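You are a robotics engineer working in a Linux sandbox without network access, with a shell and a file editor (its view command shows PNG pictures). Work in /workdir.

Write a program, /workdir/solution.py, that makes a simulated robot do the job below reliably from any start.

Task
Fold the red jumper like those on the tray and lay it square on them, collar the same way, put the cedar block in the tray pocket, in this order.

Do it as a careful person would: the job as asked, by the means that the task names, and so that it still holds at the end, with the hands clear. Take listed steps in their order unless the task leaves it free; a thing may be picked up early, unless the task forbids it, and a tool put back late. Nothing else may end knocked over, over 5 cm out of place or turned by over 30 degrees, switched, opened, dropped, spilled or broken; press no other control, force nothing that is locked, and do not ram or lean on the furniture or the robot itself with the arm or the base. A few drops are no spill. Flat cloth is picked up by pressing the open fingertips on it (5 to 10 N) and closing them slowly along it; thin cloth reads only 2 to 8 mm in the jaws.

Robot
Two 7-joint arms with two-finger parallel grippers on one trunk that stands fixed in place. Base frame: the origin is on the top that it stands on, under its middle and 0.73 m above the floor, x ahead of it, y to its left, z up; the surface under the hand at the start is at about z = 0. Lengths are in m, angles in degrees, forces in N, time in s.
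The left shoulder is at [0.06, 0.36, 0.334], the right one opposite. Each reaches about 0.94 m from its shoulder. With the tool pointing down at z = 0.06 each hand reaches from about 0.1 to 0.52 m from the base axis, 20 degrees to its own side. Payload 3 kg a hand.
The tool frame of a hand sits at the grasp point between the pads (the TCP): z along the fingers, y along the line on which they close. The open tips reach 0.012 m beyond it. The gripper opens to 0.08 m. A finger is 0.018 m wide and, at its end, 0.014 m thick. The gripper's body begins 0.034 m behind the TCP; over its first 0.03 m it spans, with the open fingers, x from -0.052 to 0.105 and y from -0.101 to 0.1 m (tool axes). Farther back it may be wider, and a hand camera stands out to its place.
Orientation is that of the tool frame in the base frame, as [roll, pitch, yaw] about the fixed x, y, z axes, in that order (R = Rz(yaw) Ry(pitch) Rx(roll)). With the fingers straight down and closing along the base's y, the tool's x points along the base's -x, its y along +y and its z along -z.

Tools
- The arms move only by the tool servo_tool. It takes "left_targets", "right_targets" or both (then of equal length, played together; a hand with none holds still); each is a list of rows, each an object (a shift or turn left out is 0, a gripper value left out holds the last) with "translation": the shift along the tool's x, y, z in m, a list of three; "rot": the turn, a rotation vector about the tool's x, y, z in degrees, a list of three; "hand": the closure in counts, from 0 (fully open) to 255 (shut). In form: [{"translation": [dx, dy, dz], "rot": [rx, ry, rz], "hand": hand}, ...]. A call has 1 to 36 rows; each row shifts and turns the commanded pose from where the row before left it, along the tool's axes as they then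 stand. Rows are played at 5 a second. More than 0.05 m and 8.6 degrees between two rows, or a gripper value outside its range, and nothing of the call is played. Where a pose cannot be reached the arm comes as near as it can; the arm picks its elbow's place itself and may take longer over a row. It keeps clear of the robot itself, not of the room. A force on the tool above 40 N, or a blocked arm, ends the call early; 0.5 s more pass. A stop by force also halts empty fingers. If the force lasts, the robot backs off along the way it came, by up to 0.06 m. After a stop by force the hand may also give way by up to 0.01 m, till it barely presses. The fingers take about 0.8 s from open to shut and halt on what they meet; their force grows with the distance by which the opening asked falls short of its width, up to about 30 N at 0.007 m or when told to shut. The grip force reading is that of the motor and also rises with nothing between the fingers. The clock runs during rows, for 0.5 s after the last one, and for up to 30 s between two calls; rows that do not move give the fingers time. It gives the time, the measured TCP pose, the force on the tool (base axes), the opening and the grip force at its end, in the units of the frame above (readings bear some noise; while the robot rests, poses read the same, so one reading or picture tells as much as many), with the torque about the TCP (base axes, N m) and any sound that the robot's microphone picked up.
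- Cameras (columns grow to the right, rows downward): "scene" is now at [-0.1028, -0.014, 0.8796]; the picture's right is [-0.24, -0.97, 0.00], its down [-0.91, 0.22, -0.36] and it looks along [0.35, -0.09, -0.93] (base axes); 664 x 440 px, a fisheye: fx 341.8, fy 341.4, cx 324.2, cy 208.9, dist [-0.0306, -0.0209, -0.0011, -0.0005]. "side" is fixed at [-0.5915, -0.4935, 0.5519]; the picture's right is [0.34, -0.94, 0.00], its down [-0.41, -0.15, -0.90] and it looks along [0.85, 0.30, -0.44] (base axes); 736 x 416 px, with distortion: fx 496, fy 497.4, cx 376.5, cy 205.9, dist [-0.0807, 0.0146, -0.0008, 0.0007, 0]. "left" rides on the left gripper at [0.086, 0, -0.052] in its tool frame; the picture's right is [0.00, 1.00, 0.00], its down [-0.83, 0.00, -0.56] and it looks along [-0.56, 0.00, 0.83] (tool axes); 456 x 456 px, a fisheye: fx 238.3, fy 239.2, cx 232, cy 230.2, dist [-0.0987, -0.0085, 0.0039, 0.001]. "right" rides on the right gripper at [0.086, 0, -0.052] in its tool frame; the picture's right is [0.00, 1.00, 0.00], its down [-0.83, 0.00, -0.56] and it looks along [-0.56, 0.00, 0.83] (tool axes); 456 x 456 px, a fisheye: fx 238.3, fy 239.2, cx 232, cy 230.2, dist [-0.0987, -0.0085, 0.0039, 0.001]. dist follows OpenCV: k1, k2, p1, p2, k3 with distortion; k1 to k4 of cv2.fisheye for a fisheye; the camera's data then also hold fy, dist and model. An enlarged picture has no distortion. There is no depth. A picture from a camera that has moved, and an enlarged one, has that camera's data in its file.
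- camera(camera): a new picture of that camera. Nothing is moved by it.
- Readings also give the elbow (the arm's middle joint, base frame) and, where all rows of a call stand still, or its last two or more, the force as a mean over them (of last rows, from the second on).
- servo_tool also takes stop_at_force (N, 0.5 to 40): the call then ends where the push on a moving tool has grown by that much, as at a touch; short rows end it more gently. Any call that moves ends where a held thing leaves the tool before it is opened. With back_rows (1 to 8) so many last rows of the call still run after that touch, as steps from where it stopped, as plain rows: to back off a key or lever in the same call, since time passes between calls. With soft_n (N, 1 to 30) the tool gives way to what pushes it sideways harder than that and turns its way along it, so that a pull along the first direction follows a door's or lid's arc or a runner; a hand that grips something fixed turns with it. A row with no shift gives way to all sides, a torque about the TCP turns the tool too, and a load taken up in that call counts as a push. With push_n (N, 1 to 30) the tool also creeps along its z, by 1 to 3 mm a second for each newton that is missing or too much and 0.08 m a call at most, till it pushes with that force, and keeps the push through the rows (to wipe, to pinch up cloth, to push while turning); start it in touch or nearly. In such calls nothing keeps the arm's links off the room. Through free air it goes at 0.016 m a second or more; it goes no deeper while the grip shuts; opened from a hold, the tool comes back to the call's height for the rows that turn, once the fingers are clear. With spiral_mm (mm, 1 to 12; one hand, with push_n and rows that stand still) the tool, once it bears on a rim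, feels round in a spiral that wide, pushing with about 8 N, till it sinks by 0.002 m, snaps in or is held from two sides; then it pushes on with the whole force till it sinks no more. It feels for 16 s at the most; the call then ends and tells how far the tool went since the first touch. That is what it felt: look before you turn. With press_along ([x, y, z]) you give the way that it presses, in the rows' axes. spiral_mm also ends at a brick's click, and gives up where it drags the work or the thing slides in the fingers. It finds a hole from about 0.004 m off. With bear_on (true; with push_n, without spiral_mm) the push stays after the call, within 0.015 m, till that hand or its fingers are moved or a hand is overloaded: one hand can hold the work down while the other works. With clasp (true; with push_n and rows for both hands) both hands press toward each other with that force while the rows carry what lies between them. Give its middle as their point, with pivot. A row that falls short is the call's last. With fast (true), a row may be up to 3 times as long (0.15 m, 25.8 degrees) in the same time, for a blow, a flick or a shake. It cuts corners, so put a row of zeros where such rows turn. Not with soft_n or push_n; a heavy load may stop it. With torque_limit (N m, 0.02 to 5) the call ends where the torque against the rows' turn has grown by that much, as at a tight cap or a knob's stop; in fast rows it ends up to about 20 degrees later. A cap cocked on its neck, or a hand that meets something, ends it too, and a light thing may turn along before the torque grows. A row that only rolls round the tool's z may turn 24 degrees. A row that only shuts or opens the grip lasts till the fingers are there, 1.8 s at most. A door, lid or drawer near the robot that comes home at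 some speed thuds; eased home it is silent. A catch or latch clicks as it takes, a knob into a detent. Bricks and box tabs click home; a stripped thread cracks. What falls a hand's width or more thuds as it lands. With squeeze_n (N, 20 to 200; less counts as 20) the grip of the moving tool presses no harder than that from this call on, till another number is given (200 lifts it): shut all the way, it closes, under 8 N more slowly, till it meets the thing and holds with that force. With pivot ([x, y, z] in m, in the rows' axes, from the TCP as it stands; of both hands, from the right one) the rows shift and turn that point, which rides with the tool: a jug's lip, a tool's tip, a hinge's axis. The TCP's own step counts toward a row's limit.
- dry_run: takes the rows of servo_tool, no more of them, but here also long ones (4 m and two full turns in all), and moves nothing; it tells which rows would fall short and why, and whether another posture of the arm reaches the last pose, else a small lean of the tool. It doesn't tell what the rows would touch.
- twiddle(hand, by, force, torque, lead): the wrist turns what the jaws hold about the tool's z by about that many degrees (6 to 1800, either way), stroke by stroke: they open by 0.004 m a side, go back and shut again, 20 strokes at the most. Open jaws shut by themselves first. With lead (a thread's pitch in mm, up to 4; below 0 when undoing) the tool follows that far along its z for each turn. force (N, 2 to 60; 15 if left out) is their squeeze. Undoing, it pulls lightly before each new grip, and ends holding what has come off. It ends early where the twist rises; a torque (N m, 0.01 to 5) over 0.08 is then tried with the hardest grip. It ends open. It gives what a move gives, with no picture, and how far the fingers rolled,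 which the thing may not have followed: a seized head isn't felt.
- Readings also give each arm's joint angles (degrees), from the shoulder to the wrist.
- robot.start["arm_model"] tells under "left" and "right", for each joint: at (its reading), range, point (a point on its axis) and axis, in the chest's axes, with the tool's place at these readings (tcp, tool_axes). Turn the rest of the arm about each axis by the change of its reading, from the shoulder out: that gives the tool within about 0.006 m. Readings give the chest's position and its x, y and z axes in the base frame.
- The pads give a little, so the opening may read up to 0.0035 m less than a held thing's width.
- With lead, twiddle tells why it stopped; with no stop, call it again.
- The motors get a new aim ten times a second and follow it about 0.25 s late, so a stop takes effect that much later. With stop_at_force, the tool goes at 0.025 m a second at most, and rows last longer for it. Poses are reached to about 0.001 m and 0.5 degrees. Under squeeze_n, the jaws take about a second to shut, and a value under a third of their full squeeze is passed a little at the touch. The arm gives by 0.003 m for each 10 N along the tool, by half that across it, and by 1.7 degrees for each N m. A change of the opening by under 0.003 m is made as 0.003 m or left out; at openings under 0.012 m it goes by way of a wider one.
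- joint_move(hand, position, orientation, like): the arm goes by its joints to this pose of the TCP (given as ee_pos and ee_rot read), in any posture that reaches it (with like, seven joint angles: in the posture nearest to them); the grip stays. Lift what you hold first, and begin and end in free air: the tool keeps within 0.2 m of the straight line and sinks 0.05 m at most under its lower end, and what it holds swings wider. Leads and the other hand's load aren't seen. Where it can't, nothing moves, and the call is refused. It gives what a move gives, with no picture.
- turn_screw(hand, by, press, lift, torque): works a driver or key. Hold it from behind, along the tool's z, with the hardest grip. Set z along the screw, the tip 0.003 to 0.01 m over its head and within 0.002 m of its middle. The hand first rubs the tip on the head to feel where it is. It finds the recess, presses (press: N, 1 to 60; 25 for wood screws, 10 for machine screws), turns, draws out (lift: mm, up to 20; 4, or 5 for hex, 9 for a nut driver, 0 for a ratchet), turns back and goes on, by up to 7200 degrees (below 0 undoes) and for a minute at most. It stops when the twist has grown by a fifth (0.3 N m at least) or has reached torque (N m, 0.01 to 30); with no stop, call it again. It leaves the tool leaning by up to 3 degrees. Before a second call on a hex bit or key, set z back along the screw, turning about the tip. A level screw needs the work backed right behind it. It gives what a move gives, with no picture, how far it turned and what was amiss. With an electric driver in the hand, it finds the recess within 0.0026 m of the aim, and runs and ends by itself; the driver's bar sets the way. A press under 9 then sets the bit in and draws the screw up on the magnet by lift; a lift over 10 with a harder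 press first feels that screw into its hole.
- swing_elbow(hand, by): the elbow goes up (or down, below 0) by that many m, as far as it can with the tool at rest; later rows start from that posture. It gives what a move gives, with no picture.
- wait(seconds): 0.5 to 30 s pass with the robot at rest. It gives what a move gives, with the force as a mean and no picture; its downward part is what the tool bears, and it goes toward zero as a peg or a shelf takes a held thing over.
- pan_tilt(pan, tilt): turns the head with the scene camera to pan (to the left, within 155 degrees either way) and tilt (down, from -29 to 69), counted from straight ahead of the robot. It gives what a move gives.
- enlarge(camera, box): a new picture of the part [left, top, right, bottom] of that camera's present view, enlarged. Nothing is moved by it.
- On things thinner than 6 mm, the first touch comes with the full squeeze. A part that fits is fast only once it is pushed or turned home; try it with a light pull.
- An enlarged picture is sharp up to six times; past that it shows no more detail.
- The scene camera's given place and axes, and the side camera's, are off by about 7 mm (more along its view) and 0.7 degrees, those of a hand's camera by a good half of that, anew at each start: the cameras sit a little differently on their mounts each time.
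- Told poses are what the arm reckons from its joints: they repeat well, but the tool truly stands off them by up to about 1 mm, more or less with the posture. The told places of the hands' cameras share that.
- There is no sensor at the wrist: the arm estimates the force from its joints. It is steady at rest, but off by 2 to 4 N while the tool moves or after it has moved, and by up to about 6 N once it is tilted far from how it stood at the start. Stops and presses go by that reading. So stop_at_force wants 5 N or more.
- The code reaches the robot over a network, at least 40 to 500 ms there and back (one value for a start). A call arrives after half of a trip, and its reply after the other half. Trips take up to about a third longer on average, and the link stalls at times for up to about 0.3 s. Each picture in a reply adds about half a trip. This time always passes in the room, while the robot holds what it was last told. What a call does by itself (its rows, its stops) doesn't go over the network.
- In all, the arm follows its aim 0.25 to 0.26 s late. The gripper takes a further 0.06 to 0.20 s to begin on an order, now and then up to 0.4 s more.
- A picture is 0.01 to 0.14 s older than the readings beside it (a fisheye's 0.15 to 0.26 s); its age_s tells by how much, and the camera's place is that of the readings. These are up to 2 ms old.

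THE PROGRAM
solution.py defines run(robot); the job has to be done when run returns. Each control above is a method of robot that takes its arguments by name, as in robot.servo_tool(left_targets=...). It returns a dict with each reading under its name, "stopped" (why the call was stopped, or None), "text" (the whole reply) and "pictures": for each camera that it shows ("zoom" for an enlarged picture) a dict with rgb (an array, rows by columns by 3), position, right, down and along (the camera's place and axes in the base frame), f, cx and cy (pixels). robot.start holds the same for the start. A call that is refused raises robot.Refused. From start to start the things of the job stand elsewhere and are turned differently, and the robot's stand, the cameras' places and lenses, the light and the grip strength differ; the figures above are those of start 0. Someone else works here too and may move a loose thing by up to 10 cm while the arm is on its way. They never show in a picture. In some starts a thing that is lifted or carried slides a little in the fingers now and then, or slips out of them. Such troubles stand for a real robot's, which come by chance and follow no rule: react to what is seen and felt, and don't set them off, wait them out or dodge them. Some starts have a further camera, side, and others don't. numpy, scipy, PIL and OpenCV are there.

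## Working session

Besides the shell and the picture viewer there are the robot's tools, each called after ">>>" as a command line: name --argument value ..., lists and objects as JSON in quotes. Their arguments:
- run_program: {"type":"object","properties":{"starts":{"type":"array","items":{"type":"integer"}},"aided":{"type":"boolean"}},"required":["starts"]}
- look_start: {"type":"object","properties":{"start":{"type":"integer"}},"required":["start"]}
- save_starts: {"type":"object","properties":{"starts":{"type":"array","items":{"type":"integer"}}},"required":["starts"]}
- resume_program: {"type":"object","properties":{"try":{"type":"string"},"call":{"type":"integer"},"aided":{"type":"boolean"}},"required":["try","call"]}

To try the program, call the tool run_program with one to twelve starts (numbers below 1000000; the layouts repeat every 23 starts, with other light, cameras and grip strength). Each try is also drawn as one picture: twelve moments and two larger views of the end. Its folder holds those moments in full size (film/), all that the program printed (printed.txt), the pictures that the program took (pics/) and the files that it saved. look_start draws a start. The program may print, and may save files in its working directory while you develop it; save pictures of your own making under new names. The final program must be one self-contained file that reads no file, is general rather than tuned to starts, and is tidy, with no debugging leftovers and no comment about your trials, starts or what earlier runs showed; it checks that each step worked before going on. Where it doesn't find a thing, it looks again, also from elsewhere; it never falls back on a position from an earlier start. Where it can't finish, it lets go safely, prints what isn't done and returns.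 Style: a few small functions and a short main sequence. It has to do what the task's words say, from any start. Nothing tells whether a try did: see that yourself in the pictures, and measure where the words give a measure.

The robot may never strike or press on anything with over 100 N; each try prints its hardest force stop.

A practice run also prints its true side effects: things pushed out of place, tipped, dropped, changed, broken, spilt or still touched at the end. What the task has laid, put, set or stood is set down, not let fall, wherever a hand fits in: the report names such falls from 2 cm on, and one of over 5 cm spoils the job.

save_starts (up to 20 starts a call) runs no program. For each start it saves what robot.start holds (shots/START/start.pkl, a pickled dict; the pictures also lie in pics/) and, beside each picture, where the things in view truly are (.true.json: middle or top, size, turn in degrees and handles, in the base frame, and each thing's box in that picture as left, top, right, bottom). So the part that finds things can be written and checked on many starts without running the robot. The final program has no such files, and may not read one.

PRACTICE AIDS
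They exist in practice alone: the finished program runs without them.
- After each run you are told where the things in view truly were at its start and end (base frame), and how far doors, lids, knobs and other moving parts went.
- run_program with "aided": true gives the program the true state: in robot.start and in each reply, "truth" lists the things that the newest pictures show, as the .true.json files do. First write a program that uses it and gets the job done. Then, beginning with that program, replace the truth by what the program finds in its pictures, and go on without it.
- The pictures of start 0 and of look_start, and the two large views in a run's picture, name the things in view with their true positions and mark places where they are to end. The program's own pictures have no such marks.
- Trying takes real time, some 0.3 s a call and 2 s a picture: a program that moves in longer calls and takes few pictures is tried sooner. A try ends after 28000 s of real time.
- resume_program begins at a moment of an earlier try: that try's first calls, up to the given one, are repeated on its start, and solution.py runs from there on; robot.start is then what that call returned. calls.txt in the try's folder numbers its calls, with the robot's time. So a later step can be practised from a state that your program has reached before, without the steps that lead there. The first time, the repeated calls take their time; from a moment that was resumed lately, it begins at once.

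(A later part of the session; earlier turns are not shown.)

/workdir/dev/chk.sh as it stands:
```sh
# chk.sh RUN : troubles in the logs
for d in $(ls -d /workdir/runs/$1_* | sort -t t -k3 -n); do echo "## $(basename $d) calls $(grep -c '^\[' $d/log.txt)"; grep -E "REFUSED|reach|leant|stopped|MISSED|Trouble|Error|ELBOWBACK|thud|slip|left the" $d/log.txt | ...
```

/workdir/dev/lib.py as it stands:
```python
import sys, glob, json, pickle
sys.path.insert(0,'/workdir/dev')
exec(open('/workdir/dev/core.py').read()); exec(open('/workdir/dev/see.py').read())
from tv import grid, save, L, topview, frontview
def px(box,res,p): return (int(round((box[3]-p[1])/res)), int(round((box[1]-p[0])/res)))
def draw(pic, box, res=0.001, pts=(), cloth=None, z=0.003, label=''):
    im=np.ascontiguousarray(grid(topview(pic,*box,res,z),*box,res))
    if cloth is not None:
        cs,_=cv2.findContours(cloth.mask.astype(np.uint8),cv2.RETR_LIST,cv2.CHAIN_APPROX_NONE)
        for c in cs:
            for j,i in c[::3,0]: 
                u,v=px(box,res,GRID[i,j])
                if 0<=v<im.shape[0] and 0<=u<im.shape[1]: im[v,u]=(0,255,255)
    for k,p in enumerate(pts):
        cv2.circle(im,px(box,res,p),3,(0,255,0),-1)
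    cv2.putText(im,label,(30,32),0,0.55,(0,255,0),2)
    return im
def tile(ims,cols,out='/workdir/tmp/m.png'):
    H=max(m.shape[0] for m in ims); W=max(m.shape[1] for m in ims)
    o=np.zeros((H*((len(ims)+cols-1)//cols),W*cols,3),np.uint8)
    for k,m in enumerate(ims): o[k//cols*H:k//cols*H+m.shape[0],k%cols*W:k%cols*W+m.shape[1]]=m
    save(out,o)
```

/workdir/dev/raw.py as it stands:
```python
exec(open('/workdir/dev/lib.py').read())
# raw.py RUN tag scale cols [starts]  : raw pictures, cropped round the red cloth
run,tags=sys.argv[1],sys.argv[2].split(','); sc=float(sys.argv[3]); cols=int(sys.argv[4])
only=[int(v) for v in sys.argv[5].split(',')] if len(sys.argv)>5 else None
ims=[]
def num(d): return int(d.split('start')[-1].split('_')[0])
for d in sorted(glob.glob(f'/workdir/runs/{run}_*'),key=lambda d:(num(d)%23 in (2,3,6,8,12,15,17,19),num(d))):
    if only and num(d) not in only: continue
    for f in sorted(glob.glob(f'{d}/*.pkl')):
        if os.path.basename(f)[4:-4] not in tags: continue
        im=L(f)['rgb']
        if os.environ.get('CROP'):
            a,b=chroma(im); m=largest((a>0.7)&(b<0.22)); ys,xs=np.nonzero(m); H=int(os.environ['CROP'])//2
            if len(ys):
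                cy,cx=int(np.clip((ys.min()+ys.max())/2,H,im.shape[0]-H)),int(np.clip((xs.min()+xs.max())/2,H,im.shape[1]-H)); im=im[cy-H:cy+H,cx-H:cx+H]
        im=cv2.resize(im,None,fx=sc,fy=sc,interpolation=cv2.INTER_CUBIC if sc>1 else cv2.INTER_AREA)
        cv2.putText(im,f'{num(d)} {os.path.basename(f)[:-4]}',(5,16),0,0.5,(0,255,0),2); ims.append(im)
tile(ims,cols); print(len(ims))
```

```bash
cd /workdir; bash dev/chk.sh 018 260 12
```

```text
## 018_start0 calls 25
    near [0.25  0.636 0.34 ] [-80.  -6.  -9.] F [0.0, -1.0, -0.9] w 0.0 q [-8, -43, -41, 146, -24, 82, -112] elb [-0.12  0.39  0.61] ELBOWBACK
    raise Trouble(f"the {self.name[hand]} hand can't reach {np.round(xy * self.mirror[:2], 2)}")
<run_path>.Trouble: the right hand can't reach [ 0.32 -0.39]
## 018_start8 calls 67
[42] servo_tool real 3 sim 74.7  ["left hand out of reach, approached as far as the arm can: row 14 (row 14: the arm would meet the robot's body; short by 0.005 m and 2.0 degrees)"]
[71] joint_move REFUSED it found no way there; nothing moved
## 018_start9 calls 69
    near [0.25  0.606 0.339] [-80. -10. -13.] F [1.1, 0.1, -0.3] w 0.0 q [0, -46, -44, 145, -24, 89, -106] elb [-0.13  0.42  0.59] ELBOWBACK
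    near [0.072 0.067 0.241] [-89. -55.  -8.] F [-0.2, 0.0, 0.7] w 0.0 q [2, -39, 55, 161, 66, 103, -73] elb [-0.11  0.3   0.61] ELBOWBACK
    near [0.234 0.07  0.198] [-89. -12. -10.] F [-0.1, 1.3, -1.4] w 0.04 q [-7, -46, 63, 161, 64, 67, -82] elb [-0.13  0.26  0.58] ELBOWBACK
## 018_start17 calls 66
## 018_start18 calls 67
    near [0.25  0.605 0.34 ] [-80. -10. -13.] F [2.0, 2.1, 1.8] w 0.0 q [-6, -42, -39, 145, -20, 88, -110] elb [-0.11  0.39  0.61] ELBOWBACK
[30] joint_move REFUSED it found no way there; nothing moved
    far [ 0.085 -0.116  0.239] [ 69. -44.  -6.] F [-0.8, -0.7, 0.5] w 0.0 q [26, -36, 34, 164, 46, 91, -39] elb [-0.08 -0.38  0.63] ELBOWBACK
[84] servo_tool real 2 sim 168.6  ['right hand out of reach, approached as far as the arm can: row 5 (row 5: joint 6, 7 at its end (1 is at the shoulder); short by 0.015 m and 6.0 degrees)']
    raise Trouble(reply["stopped"] or "a hand fell short")
<run_path>.Trouble: a hand fell short
## 018_start62 calls 53
    near [0.25  0.646 0.341] [-80.  -4.  -7.] F [0.5, 0.6, 1.7] w 0.0 q [-15, -40, -36, 146, -21, 77, -116] elb [-0.1   0.37  0.62] ELBOWBACK
[63] servo_tool real 2 sim 136.9 stopped in row 12 (right hand): the force on the tool passed its limit at 40 N (the readings are from after th 
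    raise Trouble(reply["stopped"] or "a hand fell short")
<run_path>.Trouble: stopped in row 12 (right hand): the force on the tool passed its limit at 40 N (the readings are from after the stop); the commanded pose is now the measured one
## 018_start65 calls 44
[56] servo_tool real 2 sim 100.0  ['right hand out of reach, approached as far as the arm can: row 6 (row 6: the arm would meet the other arm; short by 0.009 m and 4.0 degrees)']
    raise Trouble(reply["stopped"] or "a hand fell short")
<run_path>.Trouble: a hand fell short
```

```bash
cd /workdir && for s in 62 65 18; do echo "## $s"; grep -B14 TROUBLE runs/018_start$s/log.txt | grep -v "    T "| cut -c1-220; done; grep -B6 -A3 '^\[42\]' runs/018_start8/log.txt | cut -c1-200;  grep -B4 -A6 '^\[71\]' runs/018_start8/log.txt | cut -c1-200; grep -B4 -A8 '^\[30\]' runs/018_start18/log.txt | cut -c1-200
```

```text
## 62
    near [0.593 0.321 0.188] [-144.   45.   -3.] F [1.6, -1.1, -1.7] w 0.0299 q [-57, 17, 55, 132, -148, 8, -5] elb [0.19 0.44 0.62] 
cuff near [0.531 0.62 ] [0. 1.] 0
[58] servo_tool real 2 sim 125.2  
    near [0.434 0.321 0.201] [-144.    0.    0.] F [2.0, 0.7, -1.3] w 0.0299 q [-110, 41, 111, 155, -49, 54, -103] elb [0.07 0.56 0.59] 
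[59] joint_move real 3 sim 129.5  
    near [0.434 0.62  0.2  ] [-90.   0.   0.] F [0.2, 0.5, -0.1] w 0.0299 q [-35, -4, 0, 145, 0, 39, -125] elb [0.11 0.4  0.66] 
[60] servo_tool real 2 sim 131.1  
    near [0.531 0.621 0.109] [-90.   0.   0.] F [1.6, -0.5, -0.7] w 0.0299 q [-31, 20, 2, 130, -1, 31, -118] elb [0.22 0.45 0.6 ] 
[61] servo_tool real 1 sim 132.3  
    near [0.531 0.621 0.09 ] [-90.   0.   0.] F [1.0, -1.0, 0.0] w 0.0499 q [-31, 22, 2, 130, -1, 28, -118] elb [0.23 0.46 0.6 ] 
[62] servo_tool real 1 sim 133.9  
    near [0.531 0.621 0.09 ] [-90.   0.   0.] F [1.1, -0.5, -0.3] w 0.0 q [-31, 22, 2, 130, -1, 28, -118] elb [0.23 0.46 0.6 ] 
[63] servo_tool real 2 sim 136.9 stopped in row 12 (right hand): the force on the tool passed its limit at 40 N (the readings are from after th 
    near [0.556 0.381 0.213] [-47.   0.   0.] F [-0.4, 0.3, -0.9] w 0.006 q [-10, 1, 8, 137, -1, 42, -61] elb [0.15 0.36 0.65] 
TROUBLE ), at(0.1, -0.025, 0.205, 0.4), at(-0.065, -0.03, 0.18, 0.6)]}, speed=0.15); b.tr()
## 65
cuff far [ 0.287 -0.06 ] [-0.  1.] 0.057
[50] joint_move real 2 sim 88.1  
    near [0.36 0.68 0.22] [0. 0. 0.] F [-0.1, 0.8, 0.1] w 0.03 q [-46, -9, -1, 147, 0, 42, -47] elb [0.08 0.39 0.66] 
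[51] joint_move real 3 sim 90.2  
    far [ 0.287 -0.06   0.166] [90.  0.  0.] F [1.7, 0.5, -0.6] w 0.03 q [50, -11, 2, 160, 1, 31, -38] elb [ 0.07 -0.34  0.66] 
[52] servo_tool real 1 sim 91.3  
    far [ 0.287 -0.06   0.086] [90.  0.  0.] F [-0.2, 1.1, -2.1] w 0.05 q [50, 5, 3, 160, 0, 15, -38] elb [ 0.13 -0.27  0.64] 
[53] servo_tool real 1 sim 92.5  
    far [ 0.287 -0.06   0.086] [90.  0.  0.] F [0.4, 1.1, -2.4] w 0.0 q [50, 5, 3, 160, 0, 15, -37] elb [ 0.13 -0.27  0.64] 
[54] servo_tool real 3 sim 96.5  
    far [0.202 0.325 0.188] [133. -35.   0.] F [1.2, -1.7, -0.9] w 0.0 q [59, 44, 16, 78, 23, 73, -71] elb [ 0.18 -0.11  0.5 ] 
[56] servo_tool real 2 sim 100.0  ['right hand out of reach, approached as far as the arm can: row 6 (row 6: the arm would meet the other arm; short by 0.009 m and 4.0 degrees)']
    far [0.176 0.296 0.114] [162.  -5.   0.] F [1.1, 0.3, -1.8] w 0.0 q [24, 70, 70, 94, -56, 66, -51] elb [ 0.31 -0.16  0.41] 
TROUBLE Traceback (most recent call last):
## 18
[78] servo_tool real 4 sim 159.4  
    near [0.138 0.017 0.24 ] [-111.  -51.  -24.] F [4.0, 1.5, 1.6] w 0.0 q [-2, -27, 53, 157, 71, 89, -103] elb [-0.04  0.29  0.64] 
    far [ 0.085 -0.116  0.239] [ 69. -44.  -6.] F [-0.8, -0.7, 0.5] w 0.0 q [26, -36, 34, 164, 46, 91, -39] elb [-0.08 -0.38  0.63] ELBOWBACK
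[80] servo_tool real 3 sim 163.8  
    near [ 0.281 -0.039  0.096] [-111.   -4.  -47.] F [2.9, 0.9, 1.3] w 0.0 q [4, 20, 52, 145, 127, 20, -186] elb [0.21 0.29 0.61] 
    far [ 0.23  -0.172  0.096] [ 69.   4. -28.] F [0.1, -0.1, 0.7] w 0.0 q [-8, -15, 72, 168, -3, 40, -7] elb [ 0.01 -0.27  0.65] 
[83] servo_tool real 1 sim 166.2  
    near [ 0.281 -0.038  0.096] [-111.   -4.  -47.] F [2.8, 0.9, 1.2] w 0.04 q [3, 20, 52, 145, 127, 20, -186] elb [0.21 0.29 0.61] 
    far [ 0.23  -0.172  0.096] [ 69.   4. -28.] F [0.1, 0.0, 0.7] w 0.04 q [-8, -15, 72, 168, -3, 40, -7] elb [ 0.01 -0.27  0.65] 
[84] servo_tool real 2 sim 168.6  ['right hand out of reach, approached as far as the arm can: row 5 (row 5: joint 6, 7 at its end (1 is at the shoulder); short by 0.015 m and 6.0 degrees)']
    near [ 0.289 -0.041  0.165] [-111.  -26.  -24.] F [1.6, 0.4, 0.6] w 0.04 q [-19, 58, 82, 124, 137, -32, -208] elb [0.34 0.37 0.49] 
    far [ 0.238 -0.175  0.181] [ 69. -19.  -6.] F [1.1, 0.2, -0.4] w 0.04 q [12, -30, 37, 166, 22, 61, -42] elb [-0.05 -0.33  0.64] 
TROUBLE ne 597, in run
[40] servo_tool real 2 sim 70.2  
    near [0.387 0.363 0.029] [-90.   0.   0.] F [-1.0, 0.3, -0.6] w 0.0349 q [18, 16, -7, 162, 50, 3, -128] elb [0.22 0.32 0.62] 
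    far [0.387 0.156 0.029] [90.  0. 12.] F [0.8, -0.2, 0.9] w 0.0349 q [67, 38, -7, 117, 35, 18, -62] elb [ 0.17 -0.13  0.53] 
[41] servo_tool real 1 sim 71.3  
    near [0.387 0.363 0.028] [-90.   0.   0.] F [-0.5, -0.6, -0.4] w 0.0 q [18, 16, -7, 162, 50, 3, -128] elb [0.22 0.32 0.62] 
    far [0.386 0.156 0.029] [90.  0. 12.] F [0.8, -0.1, 0.3] w 0.0 q [67, 38, -7, 117, 35, 18, -62] elb [ 0.17 -0.13  0.53] 
[42] servo_tool real 3 sim 74.7  ["left hand out of reach, approached as far as the arm can: row 14 (row 14: the arm would meet the robot's body; short by 0.005 m and 2.0 degrees)"]
    near [0.18  0.363 0.153] [-90. -42. -45.] F [0.6, -2.8, 1.3] w 0.0 q [23, -19, -54, 171, 2, 78, -113] elb [0.03 0.44 0.65] 
    far [0.176 0.155 0.149] [ 90. -42. -25.] F [1.7, -1.8, -0.3] w 0.0 q [69, 33, -2, 101, 29, 87, -36] elb [ 0.15 -0.14  0.56] 
    T [[0.291, 0.521, 0.003], [0.166, 0.667, 0.003], [0.252, 0.654, 0.035], [0.287, 0.564, 0.001]] [0.194, 0.581, 0.004] 0.19 0.07
    T [[0.291, 0.521, 0.003], [0.166, 0.667, 0.003], [0.252, 0.654, 0.035], [0.287, 0.564, 0.001]] [0.194, 0.581, 0.004] 0.19 0.07
package 0.17 0.0 0.19
[70] joint_move real 2 sim 128.0  
    near [0.324 0.331 0.118] [-90. -14.  22.] F [0.2, -0.3, 0.3] w 0.0301 q [31, -11, -18, 167, -29, 47, -52] elb [0.09 0.37 0.66] 
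[71] joint_move REFUSED it found no way there; nothing moved
[72] servo_tool real 3 sim 131.5  
    far [0.323 0.188 0.119] [90. -8. 10.] F [1.1, -0.1, -0.3] w 0.0301 q [51, 27, 12, 118, 13, 31, -39] elb [ 0.18 -0.18  0.58] 
[73] servo_tool real 1 sim 132.7  
    near [0.324 0.332 0.038] [-90. -10.  21.] F [0.9, -0.6, 0.2] w 0.0602 q [30, 9, -20, 166, -41, 25, -40] elb [0.18 0.32 0.64] 
    far [0.324 0.189 0.038] [90. -8. 10.] F [0.1, -0.5, 0.6] w 0.0602 q [52, 37, 11, 116, 14, 23, -42] elb [ 0.2  -0.15  0.54] 
[74] servo_tool real 2 sim 134.0  
[28] joint_move real 3 sim 61.5  
    far [ 0.42 -0.12  0.22] [90.  0. 30.] F [0.0, -0.9, -0.2] w 0.035 q [67, -16, -38, 156, 37, 27, -94] elb [ 0.1  -0.4   0.66] 
[29] servo_tool real 2 sim 62.9  
    near [0.434 0.59  0.2  ] [-80.   0.   0.] F [2.0, 0.1, 0.5] w 0.035 q [107, 8, -138, 148, 9, 39, -118] elb [0.12 0.36 0.66] 
[30] joint_move REFUSED it found no way there; nothing moved
[31] servo_tool real 2 sim 66.5  
    near [0.474 0.259 0.341] [  0. -20.  -0.] F [0.9, -1.5, -0.3] w 0.035 q [112, 32, -110, 123, 27, 92, -12] elb [0.08 0.2  0.62] 
    T [[0.056, 0.609, 0.003], [0.201, 0.735, 0.003], [0.114, 0.735, 0.035], [0.067, 0.651, 0.001]] [0.161, 0.654, 0.004] 0.19 0.07
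[33] servo_tool real 1 sim 68.5  
    near [0.434 0.261 0.342] [0. 0. 0.] F [1.1, 0.1, 0.2] w 0.035 q [131, 52, -127, 143, 40, 78, -20] elb [-0.03  0.15  0.57] 
[34] joint_move real 3 sim 73.4  
    near [0.325 0.365 0.109] [-90. -12.  32.] F [-1.0, -1.4, 1.1] w 0.035 q [5, -7, 8, 166, -39, 48, -44] elb [0.1  0.34 0.66] 
[35] joint_move real 2 sim 75.5  
```

```bash
cd /workdir && python3 dev/raw.py 018 end 0.8 3 62,65
```

```text
4
```

View /workdir/tmp/m.png

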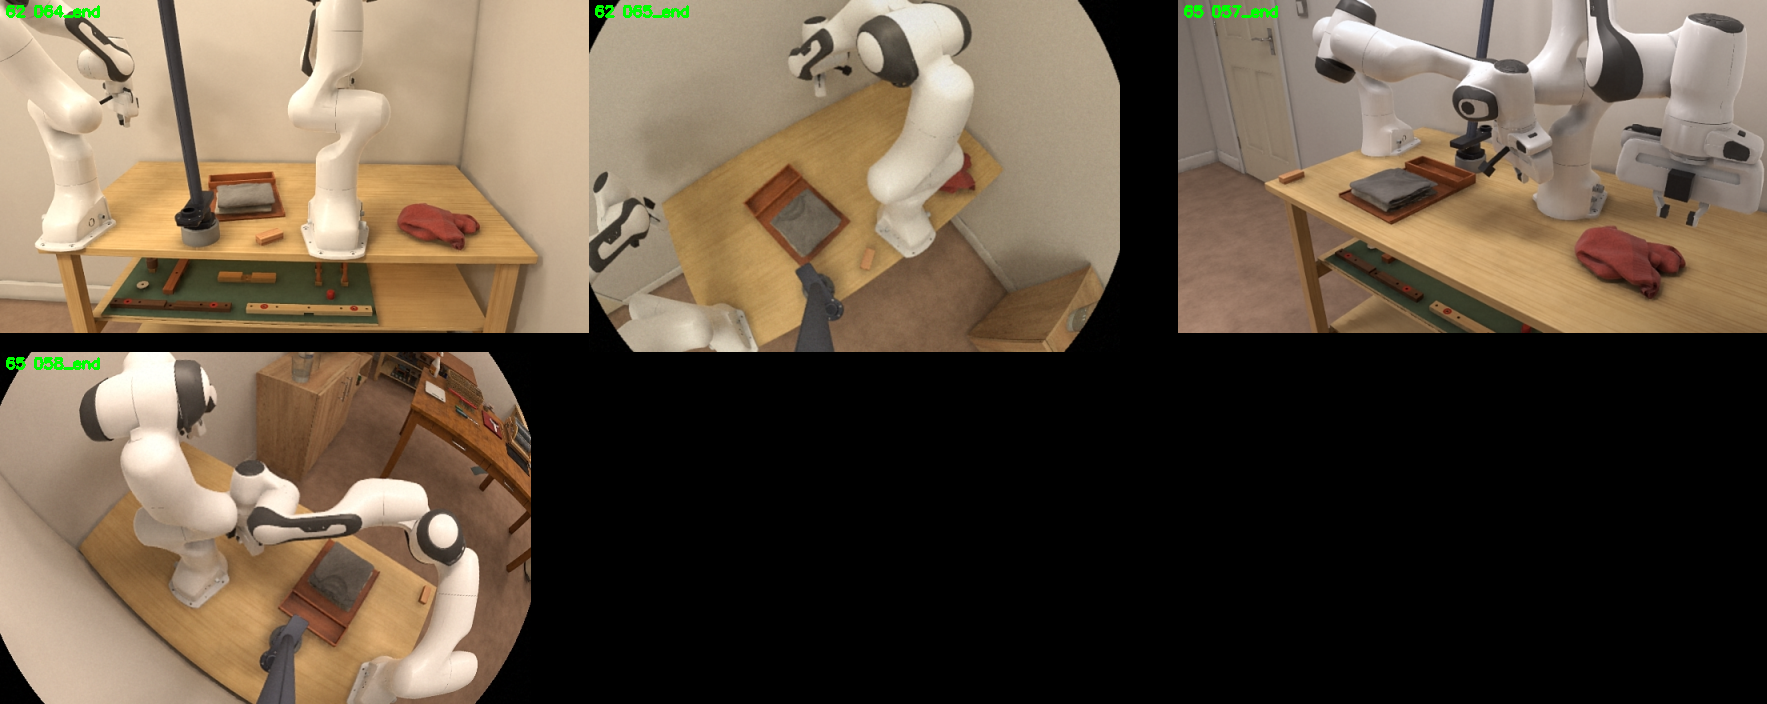

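```bash
cd /workdir && ls && ls dev runs | head -100 && cat dev/core.py
```

```text
dev
pics
runs
shots
solution.py
start0
tmp
dev:
base.py
chk.sh
core.py
core_old.py
core_v2.py
core_v3.py
core_v4.py
e1.py
e10.py
e2.py
e3.py
e4.py
e5.py
e6.py
e7.py
e8.py
e9.py
k1.py
kin.py
lib.py
mont.py
ov.py
raw.py
see.py
see_v2.py
tv.py

runs:
003_start0
004_start0
005_start0
005_start2
005_start5
005_start8
006_start0
006_start1
006_start12
006_start2
006_start3
006_start4
006_start5
006_start6
007_start100
007_start123
007_start31
007_start54
007_start77
007_start8
008_start0
008_start2
008_start24
008_start26
008_start30
008_start35
008_start5
008_start50
008_start52
008_start55
008_start61
008_start8
009_start0
009_start2
009_start5
009_start8
010_start0
010_start2
010_start8
011_start0
011_start2
011_start24
011_start26
011_start30
011_start33
011_start35
011_start5
011_start50
011_start52
011_start55
011_start8
012_start0
012_start26
012_start28
012_start8
013_start0
013_start2
013_start24
013_start31
013_start33
013_start50
013_start52
013_start55
013_start7
013_start74
013_start81
013_start82
014_start1
014_start10
014_start11
014_start12
import time, pickle, os  #dbg
import numpy as np
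np.set_printoptions(suppress=True)  #dbg
import cv2
from scipy import ndimage
from scipy.spatial.transform import Rotation as Rot

NEAR, FAR = HANDS = ("near", "far")
SIDE = {NEAR: 1, FAR: -1}
DOWN = np.diag([-1.0, 1.0, -1.0])
UP = np.array([0, 0, 1.0, 0, 0, 0])
CAMERA_AT = np.array([0.086, 0.0, -0.052])
WRIST_BACK, WRIST_ASIDE = 0.207, 0.088
UPPER_ARM, FOREARM = 0.3266, 0.3928
FOLDED, STRETCHED, ELBOW_BACK = 0.25, 0.69, 1.88
PALM = np.array([[0.03, 0.1, -0.034], [0.03, -0.1, -0.034], [-0.052, 0, -0.034], [0.115, 0, -0.05]])


class Trouble(Exception):
    """A step didn't come out as it should."""


def unit(v):
    return np.asarray(v, float) / (np.linalg.norm(v, axis=-1, keepdims=True) + 1e-12)


def heading(v):
    return np.degrees(np.arctan2(v[1], v[0]))


def toward(angle):
    return np.array([np.cos(np.radians(angle)), np.sin(np.radians(angle))])


def across(v):
    return np.array([-v[1], v[0]])


def wrap(angle):
    return (angle + 180) % 360 - 180


def counts(width):
    return int(round(255 * (1 - width / 0.08)))


def pose(xy, z, yaw, lean=(0, 0)):
    """x, y, z, the yaw that the hand's camera faces, and the lean of the tips in x and y."""
    return np.array([xy[0], xy[1], z, yaw, lean[0], lean[1]], float)


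def rotation(p):
    lean = Rot.from_rotvec([p[5], -p[4], 0], degrees=True)
    return (lean * Rot.from_euler("z", p[3], degrees=True)).as_matrix() @ DOWN


def view(xy, height, yaw, lean=20):
    """The pose that puts a hand's camera over this place, with the fingers out of its way."""
    p = pose(xy, height, yaw, -lean * toward(yaw))
    p[:3] -= rotation(p) @ CAMERA_AT
    return p


def project(pic, points):
    p = np.asarray(points, float) - pic["position"]
    x, y, z = p @ pic["right"], p @ pic["down"], p @ pic["along"]
    r = np.hypot(x, y) + 1e-12
    angle = np.arctan2(r, z)
    if pic.get("model") == "fisheye":
        spread = angle * np.polyval(np.r_[pic["dist"][3::-1], 1], angle ** 2)
    else:
        spread = np.tan(np.minimum(angle, 1.3))
    spread = np.where(angle < 1.3, spread, 100) / r
    return np.stack([pic["cx"] + pic["f"] * x * spread, pic["cy"] + pic.get("fy", pic["f"]) * y * spread], -1)


class Arms:
    """Both arms, in the base frame mirrored so that the near arm and the jumper are at positive y."""

    def __init__(self, robot, side):
        self.robot, self.now, self.side, self.wall = robot, robot.start, side, np.inf
        self.n = 0  #dbg
        self.mirror = np.array([1.0, side, 1.0])
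        self.name = dict(zip(HANDS[::side], ("left", "right")))
        feet = {h: robot.start["arm_model"][self.name[h]]["point"][0] for h in HANDS}
        self.shoulder = {h: (np.array([*feet[h][:2], 0]) + robot.start["chest position"]) * self.mirror for h in HANDS}
        self.aim = {h: pose((0, 0), 0, 0) for h in HANDS}
        self.aim = {h: self.measured(h) for h in HANDS}

    def call(self, name, **arguments):
        t = time.time()  #dbg
        self.n += 1  #dbg
        try:
            reply = getattr(self.robot, name)(**arguments)
        except self.robot.Refused as refusal:
            self.log(f"[{self.n}] {name} REFUSED {refusal}")  #dbg
            raise Trouble(str(refusal))
        if "left_ee_pos" in reply:
            self.now = reply
        extra = [l for l in reply['text'].split('\n') if l.split(':')[0] not in self.robot.start and not any(k in l for k in ('joints allow', 'mean force', 'so far', 'stopped in'))] if name not in ('camera', 'enlarge') else ''  #dbg
        if name not in ('camera', 'enlarge'): self.log(f"[{self.n}] {name} real {time.time()-t:.0f} sim {reply.get('time')} {str(reply.get('stopped') or '')[:110]} {str(extra or '')[:220]}")  #dbg
        return reply

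    def log(self, *a):  #dbg
        with open('log.txt', 'a') as f: print(*[np.round(x, 3) if isinstance(x, (float, np.ndarray, np.floating)) else x for x in a], file=f)  #dbg

    def show(self, h):  #dbg
        r, n = self.now, self.name[h]  #dbg
        self.log('   ', h, self.at(h), self.aim[h][3:].round(), 'F', r[n+'_force'], 'w', str(r[n+'_gripper_width']), 'q', np.round(r[n+'_joint angles']).astype(int).tolist(), 'elb', np.round(self.mirror * r[n+'_elbow'], 2), 'ELBOWBACK' * (r[n+'_elbow'][0] < -0.07))  #dbg

    def truth(self, name='red jumper'):  #dbg
        for x in self.now.get('truth') or []:  #dbg
            if x['name'] == name: return {k: np.array(v) * self.mirror if k in ('centre', 'top', 'own_corners', 'neck', 'corners') else v * self.side if k == 'yaw' else v for k, v in x.items()}  #dbg

    def tr(self):  #dbg
        t = self.truth()  #dbg
        if t: self.log('    T', *[np.round(t[k], 3).tolist() for k in ('own_corners', 'neck', 'lies_open', 'top_z')])  #dbg

    def snap(self, camera, tag=None, box=None):
        camera = self.name.get(camera, camera)
        if box is None:
            pic = self.call("camera", camera=camera)["pictures"][camera]
        else:
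            pic = self.call("enlarge", camera=camera, box=[int(v) for v in box])["pictures"]["zoom"]
        pic = {**pic, **{k: np.array(pic[k]) * self.mirror for k in ("position", "right", "down", "along")}}
        pic['truth'] = self.truth()  #dbg
        pickle.dump(pic, open(f'{self.n:03d}_{tag}.pkl', 'wb'))  #dbg
        return pic

    def at(self, hand):
        return self.mirror * self.now[self.name[hand] + "_ee_pos"]

    def mirrored(self, axes):
        return axes * np.outer(self.mirror, self.mirror)

    def axes(self, hand):
        return self.mirrored(Rot.from_euler("xyz", self.now[self.name[hand] + "_ee_rot"], degrees=True).as_matrix())

    def width(self, hand):
        return self.now[self.name[hand] + "_gripper_width"]

    def measured(self, hand):
        axes = self.axes(hand)
        lean = np.degrees(np.arccos(np.clip(-axes[2, 2], -1, 1))) * unit(axes[:2, 2])
        upright = rotation(pose((0, 0), 0, 0, lean)).T @ axes
        yaw = self.aim[hand][3] + wrap(-heading(upright[:, 0]) - self.aim[hand][3])
        return pose(self.at(hand), self.at(hand)[2], yaw, lean)

    def outward(self, hand, xy):
        return unit(np.asarray(xy)[:2] - self.shoulder[hand][:2])

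    def yaw_for(self, hand, xy, yaw, liked):
        """That yaw or its opposite: the one nearer to the liked one that the wrist can take at that place."""
        middle = heading(self.outward(hand, xy)) - 45 * SIDE[hand]
        middle = np.clip(liked, middle - 65, middle + 65)
        return middle + (yaw - middle + 90) % 180 - 90

    def strain(self, hand, p, leans):
        """For each lean, by how much the arm is folded, stretched or tipped back too far at this place."""
        size = np.radians(np.linalg.norm(leans, axis=1, keepdims=True))
        tips = np.hstack([np.sin(size) * unit(leans), -np.cos(size)])
        back = np.r_[-self.outward(hand, p), 0]
        wrist = p[:3] - WRIST_BACK * tips + WRIST_ASIDE * unit(back - (tips @ back)[:, None] * tips)
        span = np.linalg.norm(wrist - self.shoulder[hand], axis=1)
        rise = np.arcsin((wrist[:, 2] - self.shoulder[hand][2]) / span)
        rise += np.arccos(np.clip((UPPER_ARM ** 2 + span ** 2 - FOREARM ** 2) / (2 * UPPER_ARM * span), -1, 1))
        ahead = Rot.from_rotvec(leans @ [[0, 1, 0], [-1, 0, 0]], degrees=True).apply([1, 0, 0])
        front = p[0] + (ahead @ rotation(pose(p, 0, p[3])) @ PALM.T).max(1)
        return np.max([FOLDED - span, span - STRETCHED, 0.2 * (rise - ELBOW_BACK), front - self.wall, 0 * span], axis=0)

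    def eased(self, hand, p, way=None, limits=(-60, 65)):
        """The pose, leant along way just enough to be in easy reach."""
        more = np.arange(*limits, 0.5)
        leans = p[4:] + more[:, None] * (self.outward(hand, p) if way is None else way)
        return np.r_[p[:4], leans[np.argmin(np.abs(more) + 1e4 * self.strain(hand, p, leans))]]

    def stance(self, hand, xy, z, yaw):
        """A pose with level fingertips and a yaw as near to this one as the arm's reach allows."""
        radial = (heading(self.outward(hand, xy)) - yaw + 90) % 180 - 90
        for turn in np.linspace(0, radial, 10):
            p = self.eased(hand, pose(xy, z, yaw + turn), toward(yaw + turn), (-35, 15))
            if self.strain(hand, p, p[None, 4:])[0] < 0.002:
                return p
        raise Trouble(f"the {self.name[hand]} hand can't reach {np.round(xy * self.mirror[:2], 2)}")

    def go(self, hand, p):
        """Take a hand through free air to a pose, with its elbow up; near the wall it keeps to straight lines."""
        def inboard(q):
            return self.eased(hand, pose((self.wall - 0.2, q[1]), max(q[2], 0.2), q[3])) if q[0] > self.wall - 0.17 else q
        if self.aim[hand][0] > self.wall - 0.17:
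            self.move({hand: [inboard(self.aim[hand])]})
        via = self.eased(hand, inboard(p))
        swing = heading(self.outward(hand, via))
        reach = np.linalg.norm(via[:2] - self.shoulder[hand][:2])
        like = [-SIDE[hand] * swing, 90 * (reach - 0.2 - via[2]), 0, 120, 0, 55, SIDE[hand] * (via[3] - swing)]
        try:
            reply = self.call("joint_move", hand=self.name[hand], position=(via[:3] * self.mirror).tolist(), like=[float(v) for v in like],
                              orientation=Rot.from_matrix(self.mirrored(rotation(via))).as_euler("xyz", degrees=True).tolist())
        except Trouble:
            return self.move({hand: [p]})
        self.aim[hand] = via
        self.show(hand)  #dbg
        self.check(reply, [hand])
        if p[0] > via[0]:
            self.move({hand: [p]})

    def check(self, reply, hands):
        if reply["stopped"] or any(np.linalg.norm(self.at(h) - self.aim[h][:3]) > 0.015 for h in hands):
            self.aim.update({h: self.measured(h) for h in hands})
            raise Trouble(reply["stopped"] or "a hand fell short")

    def path(self, ways, speed):
        """Way points of each hand, turned into poses a fifth of a second apart."""
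        start, steps = {h: self.measured(h) for h in ways}, {h: [] for h in ways}
        for ends in zip(*[zip([start[h]] + w[:-1], w) for h, w in ways.items()]):
            legs = np.array([[self.eased(h, p) for p in np.linspace(a, b, 25)] for h, (a, b) in zip(ways, ends)])
            legs[:, 0] = [([start[h]] + steps[h])[-1] for h in ways]
            gaps = np.diff(legs, axis=1)
            cost = np.maximum(np.linalg.norm(gaps[..., :3], axis=2) * 5 / speed, np.linalg.norm(gaps[..., 3:], axis=2) / 7.5)
            clock = np.r_[0, np.cumsum(cost.max(0) + 1e-6)]
            ticks = np.linspace(0, clock[-1], int(np.ceil(clock[-1])) + 1)[1:]
            for h, leg in zip(ways, legs):
                steps[h] += list(np.array([np.interp(ticks, clock, c) for c in leg.T]).T)
        return {h: [*s[:-1], 0.4 * ([start[h]] + s)[-2] + 0.6 * s[-1], s[-1]] for h, s in steps.items()}

    def rows(self, hand, poses):
        here, axes, rows = self.at(hand), self.axes(hand), []
        for p in poses:
            then = rotation(p)
            rows.append({"translation": (axes.T @ (p[:3] - here) * self.mirror).tolist(),
                         "rot": Rot.from_matrix(self.mirrored(axes.T @ then)).as_rotvec(degrees=True).tolist()})
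            here, axes = p[:3], then
        return rows

    def play(self, rows, **options):
        for first in range(0, max(map(len, rows.values())), 36):
            reply = self.call("servo_tool", **{self.name[h] + "_targets": r[first:first + 36] for h, r in rows.items()}, **options)
            if reply["stopped"]:
                break
        for h in rows: self.show(h)  #dbg
        return reply

    def move(self, ways, speed=0.23, opening=None, rest=0):
        """Take the hands through their way points together."""
        steps = self.path(ways, speed)
        rows = {h: self.rows(h, s + s[-1:] * rest) for h, s in steps.items()}
        for h in ways:
            self.aim[h] = steps[h][-1]
            if opening is not None:
                rows[h][0]["hand"] = counts(opening)
        self.check(self.play(rows), ways)

    def fingers(self, hands, widths, **options):
        return self.play({h: [{"hand": counts(w)} for w in widths] for h in hands}, **options)
```

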